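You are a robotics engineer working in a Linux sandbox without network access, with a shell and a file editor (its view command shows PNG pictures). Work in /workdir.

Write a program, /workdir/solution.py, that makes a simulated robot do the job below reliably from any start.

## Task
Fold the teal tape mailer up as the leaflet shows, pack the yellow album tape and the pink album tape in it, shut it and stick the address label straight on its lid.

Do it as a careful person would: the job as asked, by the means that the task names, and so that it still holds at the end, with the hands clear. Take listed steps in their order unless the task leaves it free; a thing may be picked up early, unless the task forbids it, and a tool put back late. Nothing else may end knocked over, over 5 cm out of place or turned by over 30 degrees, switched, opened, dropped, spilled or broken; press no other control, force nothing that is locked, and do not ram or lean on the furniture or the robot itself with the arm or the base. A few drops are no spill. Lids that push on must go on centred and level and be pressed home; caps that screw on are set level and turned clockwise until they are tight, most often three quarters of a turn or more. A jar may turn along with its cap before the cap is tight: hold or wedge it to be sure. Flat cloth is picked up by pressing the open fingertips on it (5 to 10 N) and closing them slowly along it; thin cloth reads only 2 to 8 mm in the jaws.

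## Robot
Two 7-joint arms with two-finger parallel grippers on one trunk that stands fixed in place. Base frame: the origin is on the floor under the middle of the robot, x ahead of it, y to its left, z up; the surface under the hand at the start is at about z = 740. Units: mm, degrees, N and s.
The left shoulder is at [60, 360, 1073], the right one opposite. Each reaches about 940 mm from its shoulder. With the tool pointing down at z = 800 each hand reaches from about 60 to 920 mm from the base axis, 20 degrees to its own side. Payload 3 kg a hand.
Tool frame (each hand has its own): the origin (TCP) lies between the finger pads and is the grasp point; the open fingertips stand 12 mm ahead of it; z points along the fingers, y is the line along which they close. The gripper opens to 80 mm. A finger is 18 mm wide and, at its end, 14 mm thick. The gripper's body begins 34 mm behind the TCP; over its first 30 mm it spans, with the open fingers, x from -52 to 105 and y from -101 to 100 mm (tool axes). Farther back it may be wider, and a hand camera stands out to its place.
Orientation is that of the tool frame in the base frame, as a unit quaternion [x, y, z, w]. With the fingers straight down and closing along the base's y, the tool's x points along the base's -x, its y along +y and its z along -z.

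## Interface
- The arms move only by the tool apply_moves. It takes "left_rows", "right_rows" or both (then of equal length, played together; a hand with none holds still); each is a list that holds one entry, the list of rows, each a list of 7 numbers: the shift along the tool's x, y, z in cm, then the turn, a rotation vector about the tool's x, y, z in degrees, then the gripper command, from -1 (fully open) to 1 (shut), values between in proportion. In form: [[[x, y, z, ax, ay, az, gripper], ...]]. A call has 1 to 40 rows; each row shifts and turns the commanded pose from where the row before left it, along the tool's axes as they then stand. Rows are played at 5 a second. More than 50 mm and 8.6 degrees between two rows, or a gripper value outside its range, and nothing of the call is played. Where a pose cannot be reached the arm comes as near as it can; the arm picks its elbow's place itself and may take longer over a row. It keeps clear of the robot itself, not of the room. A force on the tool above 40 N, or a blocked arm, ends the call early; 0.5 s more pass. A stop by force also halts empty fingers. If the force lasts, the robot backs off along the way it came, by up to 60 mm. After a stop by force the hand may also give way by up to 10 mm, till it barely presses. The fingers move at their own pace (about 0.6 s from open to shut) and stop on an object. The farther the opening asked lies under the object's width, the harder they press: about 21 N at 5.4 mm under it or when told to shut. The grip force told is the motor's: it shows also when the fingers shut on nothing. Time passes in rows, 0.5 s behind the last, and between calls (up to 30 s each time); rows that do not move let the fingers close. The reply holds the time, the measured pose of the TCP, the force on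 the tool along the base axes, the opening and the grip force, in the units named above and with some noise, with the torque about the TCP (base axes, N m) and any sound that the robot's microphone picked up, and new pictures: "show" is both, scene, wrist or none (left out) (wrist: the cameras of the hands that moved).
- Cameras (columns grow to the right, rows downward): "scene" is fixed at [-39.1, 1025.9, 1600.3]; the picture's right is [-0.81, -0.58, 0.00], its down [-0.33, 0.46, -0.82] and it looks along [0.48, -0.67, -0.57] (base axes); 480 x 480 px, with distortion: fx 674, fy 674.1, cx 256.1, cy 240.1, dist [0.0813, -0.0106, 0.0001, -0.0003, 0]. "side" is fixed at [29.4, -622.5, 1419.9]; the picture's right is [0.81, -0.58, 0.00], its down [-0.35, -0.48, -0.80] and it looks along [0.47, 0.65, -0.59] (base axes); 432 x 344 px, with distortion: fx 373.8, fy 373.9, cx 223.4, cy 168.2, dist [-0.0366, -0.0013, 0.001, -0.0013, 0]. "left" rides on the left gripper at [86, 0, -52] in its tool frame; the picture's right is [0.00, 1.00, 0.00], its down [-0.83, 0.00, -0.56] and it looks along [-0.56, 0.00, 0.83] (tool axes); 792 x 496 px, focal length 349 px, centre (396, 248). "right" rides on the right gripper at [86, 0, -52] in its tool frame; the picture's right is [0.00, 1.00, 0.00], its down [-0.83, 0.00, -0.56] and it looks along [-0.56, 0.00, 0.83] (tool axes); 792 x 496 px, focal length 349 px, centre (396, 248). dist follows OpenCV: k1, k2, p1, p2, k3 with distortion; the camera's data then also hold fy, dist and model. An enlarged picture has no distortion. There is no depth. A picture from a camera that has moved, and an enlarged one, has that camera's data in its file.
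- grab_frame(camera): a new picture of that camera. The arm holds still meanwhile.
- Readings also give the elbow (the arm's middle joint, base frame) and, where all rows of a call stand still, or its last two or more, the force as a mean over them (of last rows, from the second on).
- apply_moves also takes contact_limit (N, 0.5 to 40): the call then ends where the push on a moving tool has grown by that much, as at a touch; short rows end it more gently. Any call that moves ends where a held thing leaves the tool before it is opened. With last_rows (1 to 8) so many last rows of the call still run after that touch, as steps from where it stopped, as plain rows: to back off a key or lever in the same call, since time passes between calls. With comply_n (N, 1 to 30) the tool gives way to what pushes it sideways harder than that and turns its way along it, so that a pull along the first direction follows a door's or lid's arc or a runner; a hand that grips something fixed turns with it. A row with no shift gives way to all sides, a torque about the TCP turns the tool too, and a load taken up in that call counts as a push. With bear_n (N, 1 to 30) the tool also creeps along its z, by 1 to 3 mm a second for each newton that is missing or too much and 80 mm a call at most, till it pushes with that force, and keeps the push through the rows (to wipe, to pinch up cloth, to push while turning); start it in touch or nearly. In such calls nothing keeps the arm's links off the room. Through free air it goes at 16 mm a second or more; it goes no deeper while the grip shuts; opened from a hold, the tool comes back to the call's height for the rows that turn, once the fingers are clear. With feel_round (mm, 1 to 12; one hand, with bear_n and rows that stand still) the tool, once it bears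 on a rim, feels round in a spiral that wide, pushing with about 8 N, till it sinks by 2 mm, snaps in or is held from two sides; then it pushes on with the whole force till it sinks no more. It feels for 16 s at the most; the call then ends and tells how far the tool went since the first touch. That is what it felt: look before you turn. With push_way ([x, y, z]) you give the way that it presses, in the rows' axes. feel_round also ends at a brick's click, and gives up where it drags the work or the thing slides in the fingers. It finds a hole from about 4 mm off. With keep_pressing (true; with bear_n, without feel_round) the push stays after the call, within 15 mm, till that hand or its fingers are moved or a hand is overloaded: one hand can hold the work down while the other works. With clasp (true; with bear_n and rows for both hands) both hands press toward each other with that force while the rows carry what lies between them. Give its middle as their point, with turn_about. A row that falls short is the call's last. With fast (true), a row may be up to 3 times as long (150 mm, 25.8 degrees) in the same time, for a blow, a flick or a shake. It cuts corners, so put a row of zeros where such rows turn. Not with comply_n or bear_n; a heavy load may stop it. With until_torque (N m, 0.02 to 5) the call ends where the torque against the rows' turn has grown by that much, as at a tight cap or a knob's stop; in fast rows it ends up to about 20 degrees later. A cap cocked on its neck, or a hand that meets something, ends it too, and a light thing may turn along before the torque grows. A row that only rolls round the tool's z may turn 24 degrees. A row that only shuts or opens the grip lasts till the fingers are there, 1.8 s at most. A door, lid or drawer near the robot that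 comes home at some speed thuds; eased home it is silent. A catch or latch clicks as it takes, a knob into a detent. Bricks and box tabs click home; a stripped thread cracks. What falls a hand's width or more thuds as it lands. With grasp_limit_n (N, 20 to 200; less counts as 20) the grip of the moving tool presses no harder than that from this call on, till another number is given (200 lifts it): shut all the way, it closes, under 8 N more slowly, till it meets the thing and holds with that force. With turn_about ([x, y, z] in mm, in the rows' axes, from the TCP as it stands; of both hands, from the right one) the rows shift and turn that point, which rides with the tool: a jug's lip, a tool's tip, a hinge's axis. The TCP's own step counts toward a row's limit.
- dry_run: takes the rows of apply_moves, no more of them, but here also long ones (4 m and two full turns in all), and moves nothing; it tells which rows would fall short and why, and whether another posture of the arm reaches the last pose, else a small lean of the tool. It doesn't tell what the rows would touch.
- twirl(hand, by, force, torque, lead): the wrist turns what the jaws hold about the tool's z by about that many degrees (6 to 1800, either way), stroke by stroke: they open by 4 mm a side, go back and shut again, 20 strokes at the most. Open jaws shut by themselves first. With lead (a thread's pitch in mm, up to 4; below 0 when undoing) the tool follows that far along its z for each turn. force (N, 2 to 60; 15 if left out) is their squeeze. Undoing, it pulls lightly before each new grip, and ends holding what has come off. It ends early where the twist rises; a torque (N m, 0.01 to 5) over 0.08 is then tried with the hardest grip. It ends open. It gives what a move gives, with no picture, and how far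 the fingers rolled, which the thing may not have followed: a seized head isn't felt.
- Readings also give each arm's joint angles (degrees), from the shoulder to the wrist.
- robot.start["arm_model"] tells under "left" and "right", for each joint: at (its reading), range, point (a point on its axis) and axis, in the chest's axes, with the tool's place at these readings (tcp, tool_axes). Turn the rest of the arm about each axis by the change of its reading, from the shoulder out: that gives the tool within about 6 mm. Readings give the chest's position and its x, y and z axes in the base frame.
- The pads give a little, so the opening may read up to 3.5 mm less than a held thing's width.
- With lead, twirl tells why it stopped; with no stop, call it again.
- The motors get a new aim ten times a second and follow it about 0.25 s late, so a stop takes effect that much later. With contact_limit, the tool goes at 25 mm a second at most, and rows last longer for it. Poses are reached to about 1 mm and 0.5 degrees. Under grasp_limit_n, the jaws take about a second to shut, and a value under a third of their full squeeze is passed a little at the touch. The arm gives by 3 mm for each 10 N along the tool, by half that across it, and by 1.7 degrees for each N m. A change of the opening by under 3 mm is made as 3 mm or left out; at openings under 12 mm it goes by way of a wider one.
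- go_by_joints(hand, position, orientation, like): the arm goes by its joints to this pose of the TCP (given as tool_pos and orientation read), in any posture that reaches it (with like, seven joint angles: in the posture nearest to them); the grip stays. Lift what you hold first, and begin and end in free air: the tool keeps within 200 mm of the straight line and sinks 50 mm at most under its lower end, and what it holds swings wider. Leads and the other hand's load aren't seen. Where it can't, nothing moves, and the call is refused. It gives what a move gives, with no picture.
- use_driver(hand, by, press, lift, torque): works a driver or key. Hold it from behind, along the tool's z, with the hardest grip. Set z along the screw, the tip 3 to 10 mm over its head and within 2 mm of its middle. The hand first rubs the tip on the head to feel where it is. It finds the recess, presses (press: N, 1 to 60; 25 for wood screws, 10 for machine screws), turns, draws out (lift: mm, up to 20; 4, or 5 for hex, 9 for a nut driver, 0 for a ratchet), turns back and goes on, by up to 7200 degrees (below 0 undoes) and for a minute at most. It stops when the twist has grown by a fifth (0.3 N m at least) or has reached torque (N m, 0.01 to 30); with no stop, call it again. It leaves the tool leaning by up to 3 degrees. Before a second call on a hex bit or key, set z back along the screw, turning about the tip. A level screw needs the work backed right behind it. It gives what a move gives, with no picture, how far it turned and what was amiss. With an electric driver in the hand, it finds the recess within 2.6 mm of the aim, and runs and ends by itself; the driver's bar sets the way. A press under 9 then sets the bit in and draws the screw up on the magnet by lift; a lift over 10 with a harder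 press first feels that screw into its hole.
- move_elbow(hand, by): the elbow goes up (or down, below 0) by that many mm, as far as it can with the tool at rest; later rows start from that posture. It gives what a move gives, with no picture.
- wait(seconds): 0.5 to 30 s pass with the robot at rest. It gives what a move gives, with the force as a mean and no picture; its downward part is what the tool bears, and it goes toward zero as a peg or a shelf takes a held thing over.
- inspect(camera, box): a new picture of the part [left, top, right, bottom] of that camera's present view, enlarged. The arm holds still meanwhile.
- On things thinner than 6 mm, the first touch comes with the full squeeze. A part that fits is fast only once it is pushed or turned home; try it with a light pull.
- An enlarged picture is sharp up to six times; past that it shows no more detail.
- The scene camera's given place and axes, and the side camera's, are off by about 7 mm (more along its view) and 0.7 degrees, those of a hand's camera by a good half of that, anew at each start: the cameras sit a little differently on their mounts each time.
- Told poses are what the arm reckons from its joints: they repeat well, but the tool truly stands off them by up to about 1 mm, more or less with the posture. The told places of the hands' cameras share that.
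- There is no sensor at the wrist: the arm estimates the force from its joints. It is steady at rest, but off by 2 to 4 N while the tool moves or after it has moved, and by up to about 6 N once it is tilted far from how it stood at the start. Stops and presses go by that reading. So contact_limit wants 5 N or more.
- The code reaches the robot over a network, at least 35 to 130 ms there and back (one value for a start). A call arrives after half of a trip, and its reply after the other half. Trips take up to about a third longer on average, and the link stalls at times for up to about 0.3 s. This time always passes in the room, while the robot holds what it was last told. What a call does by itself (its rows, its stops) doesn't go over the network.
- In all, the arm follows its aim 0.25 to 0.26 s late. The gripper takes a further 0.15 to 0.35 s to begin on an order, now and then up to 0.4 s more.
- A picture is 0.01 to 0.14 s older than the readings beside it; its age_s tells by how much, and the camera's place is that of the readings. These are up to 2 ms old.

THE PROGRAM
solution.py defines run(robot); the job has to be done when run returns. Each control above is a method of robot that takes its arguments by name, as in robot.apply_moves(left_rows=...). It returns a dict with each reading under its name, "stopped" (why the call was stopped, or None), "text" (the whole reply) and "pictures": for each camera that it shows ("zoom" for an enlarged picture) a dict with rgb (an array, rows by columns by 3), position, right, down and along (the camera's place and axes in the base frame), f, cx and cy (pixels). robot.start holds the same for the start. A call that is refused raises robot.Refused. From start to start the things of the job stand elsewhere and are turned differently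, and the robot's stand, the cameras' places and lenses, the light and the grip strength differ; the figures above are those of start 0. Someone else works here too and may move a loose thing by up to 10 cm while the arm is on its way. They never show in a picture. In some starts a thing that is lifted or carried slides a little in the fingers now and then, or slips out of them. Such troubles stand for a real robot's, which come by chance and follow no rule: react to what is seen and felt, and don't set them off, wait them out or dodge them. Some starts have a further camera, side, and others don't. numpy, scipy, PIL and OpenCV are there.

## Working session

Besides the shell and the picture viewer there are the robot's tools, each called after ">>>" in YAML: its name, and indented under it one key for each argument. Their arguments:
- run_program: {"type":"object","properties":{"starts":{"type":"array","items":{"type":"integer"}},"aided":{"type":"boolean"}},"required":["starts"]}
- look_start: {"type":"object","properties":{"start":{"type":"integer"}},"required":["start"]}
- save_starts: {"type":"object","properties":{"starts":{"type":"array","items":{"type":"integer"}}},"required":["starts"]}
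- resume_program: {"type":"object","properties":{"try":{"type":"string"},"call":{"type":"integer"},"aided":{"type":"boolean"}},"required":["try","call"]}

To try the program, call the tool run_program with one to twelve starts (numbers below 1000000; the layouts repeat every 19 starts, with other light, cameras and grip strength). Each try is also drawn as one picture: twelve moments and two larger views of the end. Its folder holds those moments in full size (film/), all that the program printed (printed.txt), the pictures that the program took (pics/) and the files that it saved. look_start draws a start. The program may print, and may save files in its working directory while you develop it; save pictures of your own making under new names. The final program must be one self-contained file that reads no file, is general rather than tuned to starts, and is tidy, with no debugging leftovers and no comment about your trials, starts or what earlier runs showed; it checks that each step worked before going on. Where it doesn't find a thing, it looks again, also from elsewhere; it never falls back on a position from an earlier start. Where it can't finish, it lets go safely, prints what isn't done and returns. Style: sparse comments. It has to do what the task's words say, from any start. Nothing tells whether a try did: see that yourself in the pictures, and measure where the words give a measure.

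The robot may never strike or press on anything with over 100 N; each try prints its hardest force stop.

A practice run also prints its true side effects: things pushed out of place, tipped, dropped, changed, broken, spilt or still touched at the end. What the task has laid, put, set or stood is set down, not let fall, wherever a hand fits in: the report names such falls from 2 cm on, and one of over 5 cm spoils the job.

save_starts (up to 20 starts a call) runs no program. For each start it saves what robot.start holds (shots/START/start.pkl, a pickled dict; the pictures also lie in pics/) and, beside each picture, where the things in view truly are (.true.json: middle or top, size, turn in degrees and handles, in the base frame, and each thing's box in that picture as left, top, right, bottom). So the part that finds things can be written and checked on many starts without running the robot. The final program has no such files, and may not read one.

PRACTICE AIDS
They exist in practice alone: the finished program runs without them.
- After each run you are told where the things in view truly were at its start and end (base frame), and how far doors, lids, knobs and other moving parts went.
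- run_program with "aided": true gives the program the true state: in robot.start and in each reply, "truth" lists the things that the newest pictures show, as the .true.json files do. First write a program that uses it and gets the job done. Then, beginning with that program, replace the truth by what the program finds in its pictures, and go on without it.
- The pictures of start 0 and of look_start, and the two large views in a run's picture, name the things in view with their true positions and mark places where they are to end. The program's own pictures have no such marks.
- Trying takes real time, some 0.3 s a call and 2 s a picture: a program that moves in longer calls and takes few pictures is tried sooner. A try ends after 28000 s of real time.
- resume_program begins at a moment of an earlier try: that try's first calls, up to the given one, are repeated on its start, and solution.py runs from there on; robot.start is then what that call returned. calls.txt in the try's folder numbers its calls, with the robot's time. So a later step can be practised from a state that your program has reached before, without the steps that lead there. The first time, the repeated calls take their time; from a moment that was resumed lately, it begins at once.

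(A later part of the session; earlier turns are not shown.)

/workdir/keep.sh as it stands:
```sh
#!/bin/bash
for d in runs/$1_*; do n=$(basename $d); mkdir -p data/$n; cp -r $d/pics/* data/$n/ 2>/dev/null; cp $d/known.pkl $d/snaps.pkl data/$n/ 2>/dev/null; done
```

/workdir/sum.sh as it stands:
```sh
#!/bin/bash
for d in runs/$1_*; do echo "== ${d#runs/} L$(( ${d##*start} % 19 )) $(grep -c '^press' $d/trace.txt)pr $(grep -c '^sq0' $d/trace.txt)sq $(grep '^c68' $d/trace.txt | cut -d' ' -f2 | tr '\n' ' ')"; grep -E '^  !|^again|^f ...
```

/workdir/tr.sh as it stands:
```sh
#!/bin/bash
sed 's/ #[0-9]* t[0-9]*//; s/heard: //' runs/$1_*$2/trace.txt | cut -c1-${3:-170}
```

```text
truly, at the end (base frame, mm): teal tape mailer middle [427.0, 22.0, 741.0], turned -90.0 degrees; yellow album tape middle [426.0, 21.0, 751.0], turned 89.0 degrees; teal tape mailer inside top [431.0, 22.0, 743.0], turned -90.0 degrees; pink album tape middle [417.0, 27.0, 768.0], turned 88.0 degrees; address label middle [427.0, 5.0, 802.0], turned -90.0 degrees; teal tape mailer right wall top middle [427.0, -63.0, 803.0], turned to 80.4 degrees (shut 90.0, open 0.0); label feeder middle [391.0, 358.0, 777.0], turned -74.0 degrees; teal tape mailer right outer wall middle [427.0, -66.0, 772.0], turned to 89.6 degrees (shut 90.0, open 0.0); teal tape mailer right lid wing middle [427.0, -51.0, 778.0], turned to 98.6 degrees (shut 90.0, open 0.0); teal tape mailer right inner wall middle [427.0, -59.0, 774.0], turned to 98.8 degrees (shut 90.0, open 0.0); teal tape mailer left wall top middle [427.0, 108.0, 803.0], turned to 83.8 degrees (shut 90.0, open 0.0); teal tape mailer right back ear middle [458.0, -63.0, 770.0], turned to 89.5 degrees (shut 90.0, open 0.0); teal tape mailer lid middle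 [427.0, 22.0, 800.0], turned to 91.5 degrees (shut 90.0, open 0.0); tape holder middle [415.0, -297.0, 751.0], turned 147.0 degrees; teal tape mailer left outer wall middle [427.0, 111.0, 772.0], turned to 89.6 degrees (shut 90.0, open 0.0); teal tape mailer left front ear middle [395.0, 108.0, 771.0], turned to 89.5 degrees (shut 90.0, open 0.0)
truly, parts that move: teal tape mailer left lid wing turns from 90 (shut) to 0 (open) degrees: 0 at the start, -5 to 167.8 on the way, 97 at the end; teal tape mailer tuck flap turns from 90 (shut) to 0 (open) degrees: -0 at the start, -1.2 to 110.4 on the way, 88.1 at the end; teal tape mailer left inner wall turns from 90 (shut) to 0 (open) degrees: 0 at the start, 0 to 119.3 on the way, 95.4 at the end; teal tape mailer left wall top turns from 90 (shut) to 0 (open) degrees: 0 at the start, 0 to 99.1 on the way, 83.8 at the end; teal tape mailer left outer wall turns from 90 (shut) to 0 (open) degrees: -0 at the start, -0 to 90.5 on the way, 89.6 at the end; teal tape mailer left back ear turns from 90 (shut) to 0 (open) degrees: 0 at the start, 0 to 136.4 on the way, 89.5 at the end; teal tape mailer right inner wall turns from 90 (shut) to 0 (open) degrees: 0 at the start, 0 to 120.6 on the way, 98.8 at the end; teal tape mailer left front ear turns from 90 (shut) to 0 (open) degrees: -0 at the start, -3.2 to 149.6 on the way, 89.5 at the end
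end t502 box(0,-0,1) y0 t0 lid=92 lwt=84 riw=99 rlw=99 rwt=80 ~A(0,-17,62)y-90t2 ~P(-10,5,28)y88t0 ~Y(-1,-1,11)y89t0

start 177: the program ran to its end; ended at 512 s after 215 calls; force stops 0; side effects: none; picture: runs/107_start177/film.png
truly, at the start (base frame, mm): teal tape mailer middle [533.0, 39.0, 741.0], turned -119.0 degrees; yellow album tape middle [592.0, -276.0, 783.0], turned 160.0 degrees; teal tape mailer inside top [536.0, 37.0, 743.0], turned -119.0 degrees; pink album tape middle [568.0, -341.0, 783.0], turned 160.0 degrees; address label middle [482.0, 345.0, 815.0], turned -93.0 degrees; teal tape mailer left front ear middle [512.0, 176.0, 741.0], turned to -0.0 degrees (shut 90.0, open 0.0); label feeder middle [520.0, 343.0, 777.0], turned -93.0 degrees; teal tape mailer left outer wall middle [591.0, 142.0, 741.0], turned to -0.0 degrees (shut 90.0, open 0.0); teal tape mailer left wall top middle [607.0, 172.0, 741.0], turned to 0.0 degrees (shut 90.0, open 0.0); teal tape mailer left inner wall middle [624.0, 201.0, 741.0], turned to 0.0 degrees (shut 90.0, open 0.0); tape holder middle [580.0, -308.0, 751.0], turned 160.0 degrees; pickup leaflet middle [776.0, -370.0, 873.0], turned 90.0 degrees; teal tape mailer front wall middle [457.0, 81.0, 741.0], turned to 0.0 degrees (shut 90.0, open 0.0); power tube middle [585.0, -507.0, 794.0], turned -90.0 degrees; teal tape mailer left back ear middle [661.0, 93.0, 741.0], turned to 0.0 degrees (shut 90.0, open 0.0); preamp tube middle [520.0, -507.0, 780.0], turned -90.0 degrees
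truly, at the end (base frame, mm): teal tape mailer middle [440.0, 3.0, 741.0], turned -90.0 degrees; yellow album tape middle [449.0, 4.0, 751.0], turned 90.0 degrees; teal tape mailer inside top [444.0, 3.0, 743.0], turned -90.0 degrees; pink album tape middle [447.0, 4.0, 768.0], turned 91.0 degrees; address label middle [439.0, -15.0, 802.0], turned -90.0 degrees; teal tape mailer left wall top middle [440.0, 89.0, 803.0], turned to 82.8 degrees (shut 90.0, open 0.0); teal tape mailer right wall top middle [440.0, -82.0, 803.0], turned to 86.8 degrees (shut 90.0, open 0.0); teal tape mailer left outer wall middle [440.0, 92.0, 772.0], turned to 89.6 degrees (shut 90.0, open 0.0); teal tape mailer right outer wall middle [440.0, -85.0, 772.0], turned to 89.6 degrees (shut 90.0, open 0.0); teal tape mailer left front ear middle [408.0, 88.0, 771.0], turned to 89.5 degrees (shut 90.0, open 0.0); label feeder middle [520.0, 343.0, 777.0], turned -93.0 degrees; teal tape mailer right front ear middle [408.0, -82.0, 771.0], turned to 89.5 degrees (shut 90.0, open 0.0); teal tape mailer left lid wing middle [441.0, 78.0, 778.0], turned to 95.4 degrees (shut 90.0, open 0.0); teal tape mailer right lid wing middle [441.0, -71.0, 778.0], turned to 97.8 degrees (shut 90.0, open 0.0); teal tape mailer left inner wall middle [440.0, 85.0, 773.0], turned to 96.5 degrees (shut 90.0, open 0.0); teal tape mailer right inner wall middle [440.0, -78.0, 773.0], turned to 92.5 degrees (shut 90.0, open 0.0)
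truly, parts that move: teal tape mailer left front ear turns from 90 (shut) to 0 (open) degrees: -0 at the start, -0 to 150.3 on the way, 89.5 at the end; teal tape mailer left outer wall turns from 90 (shut) to 0 (open) degrees: -0 at the start, -0 to 90.4 on the way, 89.6 at the end; teal tape mailer left wall top turns from 90 (shut) to 0 (open) degrees: 0 at the start, 0 to 98.9 on the way, 82.8 at the end; teal tape mailer left inner wall turns from 90 (shut) to 0 (open) degrees: 0 at the start, 0 to 116.6 on the way, 96.5 at the end; teal tape mailer front wall turns from 90 (shut) to 0 (open) degrees: 0 at the start, -31.6 to 92.4 on the way, 89.3 at the end; teal tape mailer left back ear turns from 90 (shut) to 0 (open) degrees: 0 at the start, 0 to 132.9 on the way, 89.5 at the end; teal tape mailer right inner wall turns from 90 (shut) to 0 (open) degrees: 0 at the start, 0 to 120.4 on the way, 92.5 at the end; teal tape mailer right wall top turns from 90 (shut) to 0 (open) degrees: 0 at the start, 0 to 87 on the way, 86.8 at the end
end t511 box(2,-1,1) y-0 t0 liw=96 llw=95 lwt=83 riw=92 rlw=98 rwt=87 ~A(1,-19,62)y-90t2 ~P(9,-0,28)y91t0 ~Y(11,-0,11)y90t0

start 179: the program ran to its end; ended at 538 s after 229 calls; force stops 0; side effects: none; picture: runs/107_start179/film.png
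truly, at the start (base frame, mm): teal tape mailer middle [416.0, -14.0, 741.0], turned -74.0 degrees; yellow album tape middle [494.0, -341.0, 783.0], turned 144.0 degrees; teal tape mailer inside top [420.0, -12.0, 743.0], turned -74.0 degrees; pink album tape middle [452.0, -398.0, 783.0], turned 144.0 degrees; address label middle [394.0, 393.0, 815.0], turned -93.0 degrees; mailer leaflet middle [695.0, 379.0, 873.0], turned -95.0 degrees; teal tape mailer left lid wing middle [555.0, 129.0, 741.0], turned to 0.0 degrees (shut 90.0, open 0.0); tape holder middle [473.0, -369.0, 751.0], turned 144.0 degrees; teal tape mailer tuck flap middle [660.0, 55.0, 741.0], turned to -0.0 degrees (shut 90.0, open 0.0); preamp tube middle [470.0, -507.0, 780.0], turned -90.0 degrees; power tube middle [535.0, -507.0, 794.0], turned -90.0 degrees; teal tape mailer lid middle [582.0, 33.0, 741.0], turned to -0.0 degrees (shut 90.0, open 0.0); teal tape mailer left back ear middle [468.0, 115.0, 741.0], turned to 0.0 degrees (shut 90.0, open 0.0); teal tape mailer right inner wall middle [466.0, -193.0, 741.0], turned to 0.0 degrees (shut 90.0, open 0.0); blue pole magnet middle [865.0, 209.0, 759.0], turned 90.0 degrees; red pole magnet middle [865.0, 182.0, 759.0], turned 90.0 degrees
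truly, at the end (base frame, mm): teal tape mailer middle [438.0, 4.0, 741.0], turned -90.0 degrees; yellow album tape middle [446.0, 5.0, 751.0], turned 90.0 degrees; teal tape mailer inside top [442.0, 4.0, 743.0], turned -90.0 degrees; pink album tape middle [446.0, 6.0, 768.0], turned 87.0 degrees; address label middle [440.0, -13.0, 802.0], turned -90.0 degrees; teal tape mailer left wall top middle [437.0, 89.0, 803.0], turned to 82.0 degrees (shut 90.0, open 0.0); teal tape mailer right wall top middle [438.0, -81.0, 803.0], turned to 80.0 degrees (shut 90.0, open 0.0); label feeder middle [431.0, 391.0, 777.0], turned -93.0 degrees; teal tape mailer left outer wall middle [437.0, 93.0, 772.0], turned to 89.6 degrees (shut 90.0, open 0.0); teal tape mailer left front ear middle [405.0, 89.0, 771.0], turned to 89.5 degrees (shut 90.0, open 0.0); teal tape mailer left lid wing middle [438.0, 79.0, 778.0], turned to 96.3 degrees (shut 90.0, open 0.0); teal tape mailer right outer wall middle [438.0, -84.0, 772.0], turned to 89.6 degrees (shut 90.0, open 0.0); teal tape mailer right front ear middle [406.0, -81.0, 771.0], turned to 89.5 degrees (shut 90.0, open 0.0); teal tape mailer left inner wall middle [437.0, 85.0, 773.0], turned to 97.2 degrees (shut 90.0, open 0.0); teal tape mailer right inner wall middle [438.0, -77.0, 774.0], turned to 99.2 degrees (shut 90.0, open 0.0); teal tape mailer right lid wing middle [439.0, -69.0, 778.0], turned to 99.2 degrees (shut 90.0, open 0.0)
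truly, parts that move: teal tape mailer left lid wing turns from 90 (shut) to 0 (open) degrees: 0 at the start, -4.3 to 166.8 on the way, 96.3 at the end; teal tape mailer tuck flap turns from 90 (shut) to 0 (open) degrees: -0 at the start, -1.4 to 109.4 on the way, 88.1 at the end; teal tape mailer lid turns from 90 (shut) to 0 (open) degrees: -0 at the start, -7 to 91.5 on the way, 91.5 at the end; teal tape mailer left back ear turns from 90 (shut) to 0 (open) degrees: 0 at the start, -0.1 to 126.4 on the way, 89.5 at the end; teal tape mailer right inner wall turns from 90 (shut) to 0 (open) degrees: 0 at the start, 0 to 120.8 on the way, 99.2 at the end; teal tape mailer left inner wall turns from 90 (shut) to 0 (open) degrees: 0 at the start, 0 to 118.9 on the way, 97.2 at the end; teal tape mailer right wall top turns from 90 (shut) to 0 (open) degrees: 0 at the start, 0 to 80.2 on the way, 80 at the end; teal tape mailer right front ear turns from 90 (shut) to 0 (open) degrees: -0 at the start, -0 to 143.1 on the way, 89.5 at the end
end t538 box(1,-1,1) y-1 t0 liw=97 llw=96 lwt=82 riw=99 rlw=99 rwt=80 ~A(3,-18,62)y-91t2 ~P(9,1,28)y86t0 ~Y(9,-0,11)y89t0

start 180: the program ran to its end; ended at 497 s after 210 calls; force stops 0; side effects: none; picture: runs/107_start180/film.png
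truly, at the start (base frame, mm): teal tape mailer middle [352.0, -17.0, 741.0], turned -101.0 degrees; yellow album tape middle [461.0, -409.0, 783.0], turned 2.0 degrees; teal tape mailer inside top [355.0, -18.0, 743.0], turned -101.0 degrees; pink album tape middle [458.0, -339.0, 783.0], turned 2.0 degrees; address label middle [395.0, 273.0, 815.0], turned -90.0 degrees; mailer leaflet middle [635.0, 331.0, 873.0], turned -84.0 degrees; pickup leaflet middle [676.0, -420.0, 873.0], turned 90.0 degrees; teal tape mailer left lid wing middle [541.0, 46.0, 741.0], turned to 0.0 degrees (shut 90.0, open 0.0); label feeder middle [433.0, 273.0, 777.0], turned -90.0 degrees; teal tape mailer left back ear middle [457.0, 74.0, 741.0], turned to 0.0 degrees (shut 90.0, open 0.0); power tube middle [485.0, -557.0, 794.0], turned -90.0 degrees; tape holder middle [460.0, -374.0, 751.0], turned 2.0 degrees; teal tape mailer left inner wall middle [388.0, 165.0, 741.0], turned to 0.0 degrees (shut 90.0, open 0.0); teal tape mailer left wall top middle [382.0, 133.0, 741.0], turned to 0.0 degrees (shut 90.0, open 0.0); teal tape mailer left outer wall middle [375.0, 99.0, 741.0], turned to -0.0 degrees (shut 90.0, open 0.0); preamp tube middle [420.0, -557.0, 780.0], turned -90.0 degrees
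truly, at the end (base frame, mm): teal tape mailer middle [419.0, -43.0, 741.0], turned -90.0 degrees; yellow album tape middle [415.0, -45.0, 751.0], turned 90.0 degrees; teal tape mailer inside top [423.0, -43.0, 743.0], turned -90.0 degrees; pink album tape middle [414.0, -46.0, 768.0], turned 90.0 degrees; address label middle [420.0, -62.0, 802.0], turned -90.0 degrees; teal tape mailer left wall top middle [418.0, 42.0, 803.0], turned to 82.3 degrees (shut 90.0, open 0.0); label feeder middle [433.0, 273.0, 777.0], turned -90.0 degrees; teal tape mailer right wall top middle [420.0, -128.0, 803.0], turned to 82.6 degrees (shut 90.0, open 0.0); teal tape mailer left outer wall middle [418.0, 45.0, 772.0], turned to 89.6 degrees (shut 90.0, open 0.0); teal tape mailer left lid wing middle [419.0, 31.0, 778.0], turned to 97.8 degrees (shut 90.0, open 0.0); teal tape mailer left inner wall middle [418.0, 38.0, 773.0], turned to 97.0 degrees (shut 90.0, open 0.0); teal tape mailer left front ear middle [386.0, 42.0, 771.0], turned to 89.5 degrees (shut 90.0, open 0.0); teal tape mailer right outer wall middle [420.0, -132.0, 772.0], turned to 89.6 degrees (shut 90.0, open 0.0); teal tape mailer left back ear middle [449.0, 42.0, 770.0], turned to 89.5 degrees (shut 90.0, open 0.0); teal tape mailer right lid wing middle [420.0, -117.0, 778.0], turned to 98.0 degrees (shut 90.0, open 0.0); teal tape mailer right front ear middle [388.0, -129.0, 771.0], turned to 89.5 degrees (shut 90.0, open 0.0)
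truly, parts that move: teal tape mailer left lid wing turns from 90 (shut) to 0 (open) degrees: 0 at the start, -4.7 to 168.3 on the way, 97.8 at the end; teal tape mailer left back ear turns from 90 (shut) to 0 (open) degrees: 0 at the start, 0 to 130.8 on the way, 89.5 at the end; teal tape mailer left inner wall turns from 90 (shut) to 0 (open) degrees: 0 at the start, 0 to 111.4 on the way, 97 at the end; teal tape mailer left wall top turns from 90 (shut) to 0 (open) degrees: 0 at the start, 0 to 98.9 on the way, 82.3 at the end; teal tape mailer left outer wall turns from 90 (shut) to 0 (open) degrees: -0 at the start, -0.1 to 90.4 on the way, 89.6 at the end; teal tape mailer right inner wall turns from 90 (shut) to 0 (open) degrees: 0 at the start, 0 to 119.6 on the way, 96.6 at the end; teal tape mailer right back ear turns from 90 (shut) to 0 (open) degrees: 0 at the start, -0.2 to 131.6 on the way, 89.5 at the end; teal tape mailer right wall top turns from 90 (shut) to 0 (open) degrees: 0 at the start, 0 to 83.1 on the way, 82.6 at the end
end t496 box(0,0,1) y-1 t0 liw=97 llw=98 lwt=82 rlw=98 rwt=83 ~A(1,-19,62)y-91t2 ~P(-5,-3,28)y89t0 ~Y(-4,-2,11)y89t0

start 186: the program ran to its end; ended at 60 s after 33 calls; force stops 2, the hardest at 40 N; side effects: none; picture: runs/107_start186/film.png
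truly, at the start (base frame, mm): teal tape mailer middle [386.0, -57.0, 741.0], turned -97.0 degrees; yellow album tape middle [417.0, -445.0, 783.0], turned 135.0 degrees; teal tape mailer inside top [390.0, -57.0, 743.0], turned -97.0 degrees; pink album tape middle [367.0, -494.0, 783.0], turned 135.0 degrees; address label middle [274.0, 281.0, 815.0], turned -69.0 degrees; blue pole magnet middle [765.0, 28.0, 759.0], turned 90.0 degrees; blue pole magnet middle [765.0, 55.0, 759.0], turned 90.0 degrees; red pole magnet middle [765.0, 1.0, 759.0], turned 90.0 degrees; red pole magnet middle [765.0, 82.0, 759.0], turned 90.0 degrees; tape holder middle [392.0, -470.0, 751.0], turned 135.0 degrees; blue pole magnet middle [765.0, 109.0, 759.0], turned 90.0 degrees; blue pole magnet middle [805.0, 28.0, 759.0], turned 90.0 degrees; red pole magnet middle [805.0, 55.0, 759.0], turned 90.0 degrees; pickup leaflet middle [626.0, -470.0, 873.0], turned 90.0 degrees; red pole magnet middle [805.0, 1.0, 759.0], turned 90.0 degrees; magnet block middle [785.0, 55.0, 748.0], turned 90.0 degrees
truly, at the end (base frame, mm): teal tape mailer middle [378.0, -68.0, 742.0], turned -91.0 degrees; yellow album tape middle [417.0, -445.0, 783.0], turned 135.0 degrees; teal tape mailer inside top [382.0, -68.0, 743.0], turned -91.0 degrees; pink album tape middle [367.0, -494.0, 783.0], turned 135.0 degrees; address label middle [274.0, 281.0, 815.0], turned -69.0 degrees; teal tape mailer back wall middle [465.0, -69.0, 742.0], turned to -0.0 degrees (shut 90.0, open 0.0); teal tape mailer lid middle [551.0, -71.0, 742.0], turned to 0.2 degrees (shut 90.0, open 0.0); teal tape mailer left lid wing middle [553.0, 29.0, 742.0], turned to 0.2 degrees (shut 90.0, open 0.0); teal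 tape mailer left back ear middle [465.0, 40.0, 742.0], turned to 0.1 degrees (shut 90.0, open 0.0); teal tape mailer tuck flap middle [632.0, -72.0, 742.0], turned to 0.0 degrees (shut 90.0, open 0.0); teal tape mailer right lid wing middle [550.0, -170.0, 742.0], turned to 0.1 degrees (shut 90.0, open 0.0); teal tape mailer right back ear middle [462.0, -179.0, 742.0], turned to 0.0 degrees (shut 90.0, open 0.0); teal tape mailer right front ear middle [291.0, -177.0, 742.0], turned to 0.0 degrees (shut 90.0, open 0.0); teal tape mailer front wall middle [291.0, -67.0, 742.0], turned to 0.0 degrees (shut 90.0, open 0.0); teal tape mailer left outer wall middle [380.0, 51.0, 742.0], turned to 0.0 degrees (shut 90.0, open 0.0); teal tape mailer right outer wall middle [376.0, -187.0, 742.0], turned to 0.0 degrees (shut 90.0, open 0.0)
truly, parts that move: teal tape mailer right wall top turns from 90 (shut) to 0 (open) degrees: 0 at the start, 0 to 0 on the way, 0 at the end; teal tape mailer right inner wall turns from 90 (shut) to 0 (open) degrees: 0 at the start, 0 to 0 on the way, 0 at the end; teal tape mailer right outer wall turns from 90 (shut) to 0 (open) degrees: -0 at the start, -0 to -0 on the way, 0 at the end; teal tape mailer right back ear turns from 90 (shut) to 0 (open) degrees: 0 at the start, 0 to 0 on the way, 0 at the end; teal tape mailer left inner wall turns from 90 (shut) to 0 (open) degrees: 0 at the start, 0 to 0 on the way, 0 at the end; teal tape mailer right front ear turns from 90 (shut) to 0 (open) degrees: 0 at the start, 0 to 0 on the way, 0 at the end; teal tape mailer left wall top turns from 90 (shut) to 0 (open) degrees: 0 at the start, 0 to 0 on the way, 0 at the end; teal tape mailer right lid wing turns from 90 (shut) to 0 (open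) degrees: 0 at the start, 0 to 0.1 on the way, 0.1 at the end
Trying again: the front wall is not in the right hand.
FAILED a hand did not get to its place
fail t58 L(124,22,83.8) F(-0,1,-2) w80.0 R(-89,-61,154.7) F(-0,-0,0) w16.1 box(7,-1,2) y0 t0

start 187: the program ran to its end; ended at 522 s after 213 calls; force stops 1, the hardest at 51 N; side effects: none; picture: runs/107_start187/film.png
truly, at the start (base frame, mm): teal tape mailer middle [447.0, 59.0, 741.0], turned -82.0 degrees; yellow album tape middle [433.0, -266.0, 783.0], turned 82.0 degrees; teal tape mailer inside top [451.0, 59.0, 743.0], turned -82.0 degrees; pink album tape middle [364.0, -256.0, 783.0], turned 82.0 degrees; address label middle [343.0, 410.0, 815.0], turned -93.0 degrees; teal tape mailer left inner wall middle [422.0, 243.0, 741.0], turned to 0.0 degrees (shut 90.0, open 0.0); teal tape mailer left wall top middle [426.0, 210.0, 741.0], turned to 0.0 degrees (shut 90.0, open 0.0); teal tape mailer left back ear middle [517.0, 179.0, 741.0], turned to 0.0 degrees (shut 90.0, open 0.0); label feeder middle [380.0, 408.0, 777.0], turned -93.0 degrees; teal tape mailer left outer wall middle [431.0, 177.0, 741.0], turned to -0.0 degrees (shut 90.0, open 0.0); mailer leaflet middle [661.0, 434.0, 873.0], turned -87.0 degrees; teal tape mailer left lid wing middle [605.0, 181.0, 741.0], turned to 0.0 degrees (shut 90.0, open 0.0); teal tape mailer left front ear middle [347.0, 156.0, 741.0], turned to -0.0 degrees (shut 90.0, open 0.0); teal tape mailer back wall middle [533.0, 70.0, 741.0], turned to -0.0 degrees (shut 90.0, open 0.0); teal tape mailer right inner wall middle [472.0, -126.0, 741.0], turned to 0.0 degrees (shut 90.0, open 0.0); pickup leaflet middle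 [676.0, -320.0, 873.0], turned 90.0 degrees
truly, at the end (base frame, mm): teal tape mailer middle [419.0, 40.0, 741.0], turned -90.0 degrees; yellow album tape middle [418.0, 40.0, 751.0], turned 90.0 degrees; teal tape mailer inside top [423.0, 40.0, 743.0], turned -90.0 degrees; pink album tape middle [419.0, 41.0, 768.0], turned 89.0 degrees; address label middle [419.0, 21.0, 802.0], turned -90.0 degrees; teal tape mailer right wall top middle [419.0, -45.0, 803.0], turned to 85.9 degrees (shut 90.0, open 0.0); teal tape mailer left wall top middle [420.0, 125.0, 803.0], turned to 89.5 degrees (shut 90.0, open 0.0); label feeder middle [380.0, 408.0, 777.0], turned -93.0 degrees; teal tape mailer right outer wall middle [419.0, -48.0, 772.0], turned to 89.6 degrees (shut 90.0, open 0.0); teal tape mailer right lid wing middle [420.0, -34.0, 778.0], turned to 97.7 degrees (shut 90.0, open 0.0); teal tape mailer right inner wall middle [419.0, -41.0, 773.0], turned to 93.4 degrees (shut 90.0, open 0.0); teal tape mailer right front ear middle [387.0, -45.0, 771.0], turned to 89.5 degrees (shut 90.0, open 0.0); tape holder middle [399.0, -261.0, 751.0], turned 82.0 degrees; teal tape mailer right back ear middle [450.0, -45.0, 770.0], turned to 89.5 degrees (shut 90.0, open 0.0); teal tape mailer left outer wall middle [420.0, 129.0, 772.0], turned to 89.5 degrees (shut 90.0, open 0.0); teal tape mailer left lid wing middle [420.0, 114.0, 778.0], turned to 98.4 degrees (shut 90.0, open 0.0)
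truly, parts that move: teal tape mailer left inner wall turns from 90 (shut) to 0 (open) degrees: 0 at the start, 0 to 116 on the way, 89.9 at the end; teal tape mailer left wall top turns from 90 (shut) to 0 (open) degrees: 0 at the start, 0 to 99.2 on the way, 89.5 at the end; teal tape mailer left back ear turns from 90 (shut) to 0 (open) degrees: 0 at the start, 0 to 127.4 on the way, 89.5 at the end; teal tape mailer left outer wall turns from 90 (shut) to 0 (open) degrees: -0 at the start, -0 to 90.5 on the way, 89.5 at the end; teal tape mailer left lid wing turns from 90 (shut) to 0 (open) degrees: 0 at the start, 0 to 169.5 on the way, 98.4 at the end; teal tape mailer left front ear turns from 90 (shut) to 0 (open) degrees: -0 at the start, -0 to 156.7 on the way, 89.5 at the end; teal tape mailer back wall turns from 90 (shut) to 0 (open) degrees: -0 at the start, -0 to 136.4 on the way, 90.9 at the end; teal tape mailer right inner wall turns from 90 (shut) to 0 (open) degrees: 0 at the start, -0.8 to 120.1 on the way, 93.4 at the end
end t521 box(2,1,1) y0 t0 llw=98 riw=93 rlw=98 rwt=86 ~A(2,-18,62)y-90t2 ~P(2,2,28)y89t0 ~Y(1,1,11)y90t0

start 197: the program ran to its end; ended at 486 s after 206 calls; force stops 0; side effects: none; picture: runs/107_start197/film.png
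truly, at the start (base frame, mm): teal tape mailer middle [540.0, -81.0, 741.0], turned -89.0 degrees; yellow album tape middle [592.0, -388.0, 783.0], turned 167.0 degrees; teal tape mailer inside top [544.0, -81.0, 743.0], turned -89.0 degrees; pink album tape middle [576.0, -456.0, 783.0], turned 167.0 degrees; address label middle [498.0, 280.0, 815.0], turned -104.0 degrees; tape holder middle [584.0, -422.0, 751.0], turned 167.0 degrees; teal tape mailer right inner wall middle [544.0, -267.0, 741.0], turned to 0.0 degrees (shut 90.0, open 0.0); preamp tube middle [570.0, -607.0, 780.0], turned -90.0 degrees; mailer leaflet middle [797.0, 268.0, 873.0], turned -86.0 degrees; label feeder middle [535.0, 271.0, 777.0], turned -104.0 degrees; teal tape mailer right wall top middle [543.0, -234.0, 741.0], turned to 0.0 degrees (shut 90.0, open 0.0); power tube middle [635.0, -607.0, 794.0], turned -90.0 degrees; teal tape mailer right front ear middle [457.0, -193.0, 741.0], turned to -0.0 degrees (shut 90.0, open 0.0); teal tape mailer left inner wall middle [536.0, 105.0, 741.0], turned to 0.0 degrees (shut 90.0, open 0.0); teal tape mailer right outer wall middle [543.0, -200.0, 741.0], turned to -0.0 degrees (shut 90.0, open 0.0); teal tape mailer left wall top middle [537.0, 72.0, 741.0], turned to 0.0 degrees (shut 90.0, open 0.0)
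truly, at the end (base frame, mm): address label middle [477.0, -63.0, 802.0], turned -90.0 degrees; teal tape mailer left wall top middle [477.0, 40.0, 803.0], turned to 81.2 degrees (shut 90.0, open 0.0); teal tape mailer left lid wing middle [478.0, 29.0, 778.0], turned to 96.6 degrees (shut 90.0, open 0.0); teal tape mailer left outer wall middle [477.0, 44.0, 772.0], turned to 89.6 degrees (shut 90.0, open 0.0); teal tape mailer left inner wall middle [477.0, 36.0, 774.0], turned to 98.1 degrees (shut 90.0, open 0.0); teal tape mailer left back ear middle [508.0, 40.0, 770.0], turned to 89.5 degrees (shut 90.0, open 0.0); teal tape mailer lid middle [477.0, -45.0, 800.0], turned to 91.5 degrees (shut 90.0, open 0.0); teal tape mailer right wall top middle [476.0, -130.0, 803.0], turned to 84.8 degrees (shut 90.0, open 0.0); label feeder middle [535.0, 271.0, 777.0], turned -104.0 degrees; teal tape mailer front wall middle [420.0, -45.0, 772.0], turned to 89.3 degrees (shut 90.0, open 0.0); teal tape mailer tuck flap middle [423.0, -45.0, 771.0], turned to 88.1 degrees (shut 90.0, open 0.0); teal tape mailer right outer wall middle [476.0, -133.0, 772.0], turned to 89.6 degrees (shut 90.0, open 0.0); teal tape mailer right inner wall middle [476.0, -126.0, 773.0], turned to 94.5 degrees (shut 90.0, open 0.0); teal tape mailer right lid wing middle [477.0, -119.0, 778.0], turned to 97.0 degrees (shut 90.0, open 0.0); teal tape mailer back wall middle [533.0, -45.0, 772.0], turned to 90.9 degrees (shut 90.0, open 0.0); teal tape mailer right back ear middle [507.0, -130.0, 770.0], turned to 89.5 degrees (shut 90.0, open 0.0)
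truly, parts that move: teal tape mailer right inner wall turns from 90 (shut) to 0 (open) degrees: 0 at the start, 0 to 118.1 on the way, 94.5 at the end; teal tape mailer right wall top turns from 90 (shut) to 0 (open) degrees: 0 at the start, 0 to 99 on the way, 84.8 at the end; teal tape mailer right front ear turns from 90 (shut) to 0 (open) degrees: -0 at the start, -0 to 153.4 on the way, 89.5 at the end; teal tape mailer left inner wall turns from 90 (shut) to 0 (open) degrees: 0 at the start, 0 to 120.3 on the way, 98.1 at the end; teal tape mailer right outer wall turns from 90 (shut) to 0 (open) degrees: -0 at the start, -0.1 to 90.4 on the way, 89.6 at the end; teal tape mailer left wall top turns from 90 (shut) to 0 (open) degrees: 0 at the start, 0 to 81.3 on the way, 81.2 at the end; teal tape mailer front wall turns from 90 (shut) to 0 (open) degrees: 0 at the start, -31.6 to 92.4 on the way, 89.3 at the end; teal tape mailer left front ear turns from 90 (shut) to 0 (open) degrees: -0 at the start, -0 to 141.4 on the way, 89.5 at the end
end t485 box(-0,-2,1) y-0 t0 lid=92 liw=98 llw=97 lwt=81 rwt=85 tuck=88 ~A(-0,-20,62)y-90t2 ~P(19,-2,28)y-90t180 ~Y(12,-1,11)y-90t180
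```

```bash
cd /workdir; ./keep.sh 107; ./sum.sh 107; ./tr.sh 107 171 220; echo; ./tr.sh 107 186 260
```

```text
== 107_start171 L0 0pr 0sq 
fail L(10,260,280.0) F(-2,-2,2) w50.0 R(-56,-60,35.3) F(0,2,1) w2.9 box(1,-1,6) y0 t4 bw=37 fw=85
== 107_start172 L1 3pr 2sq 1.4 
== 107_start173 L2 5pr 3sq 1.0 
== 107_start174 L3 6pr 3sq 1.2 
  ! 194 left hand short row 2 (row 2: joint 5, 6 at its end (1 is at the shoulder); short by 9.0 mm and 0.0 degrees)
== 107_start175 L4 5pr 3sq 1.2 
== 107_start176 L5 5pr 3sq 0.7 
  ! 70 right hand short row 1 (row 1: the arm can't take that pose from this posture; short by 0.0 mm and 3.0 degrees)
== 107_start177 L6 6pr 3sq 0.9 
== 107_start179 L8 9pr 5sq 2.0 
== 107_start180 L9 3pr 2sq 1.9 
== 107_start186 L15 0pr 0sq 
  ! 22 row 4 (left hand): the arm was blocked; the commanded pose is now the measured 
  ! 24 row 12 (right hand): the force on the tool passed its limit at 40 N (the readin
  ! 26 row 12 (left hand): the force on the tool passed its limit at 40 N (the reading
again: the front wall is not in the right hand L(100,22,7.4) F(-4,3,20) w79.8 R(-61,-60,89.6) F(-0,-1,1) w0.0 box(6,-1,2) y0 t0
  ! 32 right hand short row 10 (row 10: the arm would meet the robot's body; short by 15.0 mm and 0.0 degrees)
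fail L(124,22,83.8) F(-0,1,-2) w80.0 R(-89,-61,154.7) F(-0,-0,0) w16.1 box(7,-1,2) y0 t0
  ! 33 right hand short row 4 (row 4: joint 4 at its end (1 is at the shoulder); short by 8.0 mm and 0.0 degrees)
== 107_start187 L16 3pr 2sq 1.7 
  ! 46 row 5 (left hand): the force on the tool passed its limit at 51 N (the readings
== 107_start197 L7 3pr 2sq 1.0 
  > the mat 0.68 (360,612,0)
  > the flat mailer 0.99 (568,44,-1) err(0.5,-0.6,-0.1)
  > the mat again 0.66 (360,620,0)
  > the label 0.94 (468,382,5) err(-1.8,0.1,-0.3)
  > close flat mailer 0.93 (568,44,-1) err(-0.2,-1.4,-0.1)
  > final flat mailer 0.99 (568,44,-1) err(0.3,-0.9,-0.2)
hold L(100,22,7.6) F(0,1,17) w79.9 box(1,-0,2) y0 t0
push R(-130,-25,0.5) F(-11,0,5) w0.0 box(1,-0,2) y0 t0
shove R(-106,-25,82.5) F(-7,-2,3) w0.0 box(8,0,27) y0 t26 bw=26 fw=8
hop R(-108,-60,12.4) F(1,2,0) w44.0 box(2,1,7) y0 t5 bw=5
scoop R(-51,-60,115.3) F(-1,2,-2) w44.2 box(14,0,40) y0 t37 bw=34 fw=5 lid=4
pinch L(101,22,7.9) F(-0,1,19) w79.9 R(-58,-60,89.8) F(8,5,-0) w2.9 box(10,0,35) y0 t32 bw=28 fw=21 lid=4
stood L(100,22,7.7) F(-1,0,17) w79.9 R(-57,-60,33.1) F(-2,-0,10) w2.8 box(1,-0,1) y0 t0 fw=90
slid R(-56,-60,35.2) F(3,1,3) w2.9 box(2,0,2) y0 t1 bw=7 fw=88
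[ck slid #32]
lid L(211,34,5.0) F(-3,3,13) w50.5 box(2,0,3) y0 t1 bw=2 fw=88 lid=-2
T100 R(63,-60,139.3) F(-1,1,3) w2.9 box(65,-1,60) y0 t97 bw=94 fw=-28 lid=2
off R(64,-60,138.2) F(1,3,-2) w2.9 box(100,-1,65) y0 t62 bw=57 fw=6
T138 R(151,-60,106.7) F(-0,2,4) w2.8 box(181,-1,43) y0 t46 bw=46 fw=66
turned R(-56,-60,35.3) F(0,2,1) w2.9 box(1,-1,6) y0 t4 bw=37 fw=85
  > back wall 34 0.93
fail L(10,260,280.0) F(-2,-2,2) w50.0 R(-56,-60,35.3) F(0,2,1) w2.9 box(1,-1,6) y0 t4 bw=37 fw=85

  > the mat 0.74 (210,524,0)
  > the flat mailer 0.98 (371,-67,-1) err(0.3,-0.1,-0.4)
  > the mat again 0.74 (210,520,0)
  > the label 1.00 (274,282,21) err(0.7,1.0,0.2)
  > close flat mailer 0.96 (371,-66,-1) err(0.4,0.6,-0.4)
  > final flat mailer 0.98 (371,-67,-1) err(0.2,-0.0,-0.3)
  ! 22 stopped in row 4 (left hand): the arm was blocked; the commanded pose is now the measured 
hold L(100,22,7.4) F(-3,6,18) w80.0 box(-0,-1,2) y0 t0
  ! 24 stopped in row 12 (right hand): the force on the tool passed its limit at 40 N (the readin
push R(-127,-25,0.1) F(-4,0,4) w0.0 box(6,-1,2) y0 t0
  ! 26 stopped in row 12 (left hand): the force on the tool passed its limit at 40 N (the reading
shove R(-104,-25,80.6) F(-1,-0,-0) w0.0 box(6,-1,2) y0 t0
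hop R(-108,-61,12.3) F(0,1,1) w43.9 box(6,-1,2) y0 t0
scoop R(-52,-61,114.5) F(-1,-1,0) w43.9 box(6,-1,2) y0 t0
pinch L(100,22,7.4) F(-4,3,20) w79.8 R(-61,-60,89.6) F(-0,-1,1) w0.0 box(6,-1,2) y0 t0
again: the front wall is not in the right hand L(100,22,7.4) F(-4,3,20) w79.8 R(-61,-60,89.6) F(-0,-1,1) w0.0 box(6,-1,2) y0 t0
  ! 32 right hand short row 10 (row 10: the arm would meet the robot's body; short by 15.0 mm and 0.0 degrees)
fail L(124,22,83.8) F(-0,1,-2) w80.0 R(-89,-61,154.7) F(-0,-0,0) w16.1 box(7,-1,2) y0 t0
  ! 33 right hand short row 4 (row 4: joint 4 at its end (1 is at the shoulder); short by 8.0 mm and 0.0 degrees)
```

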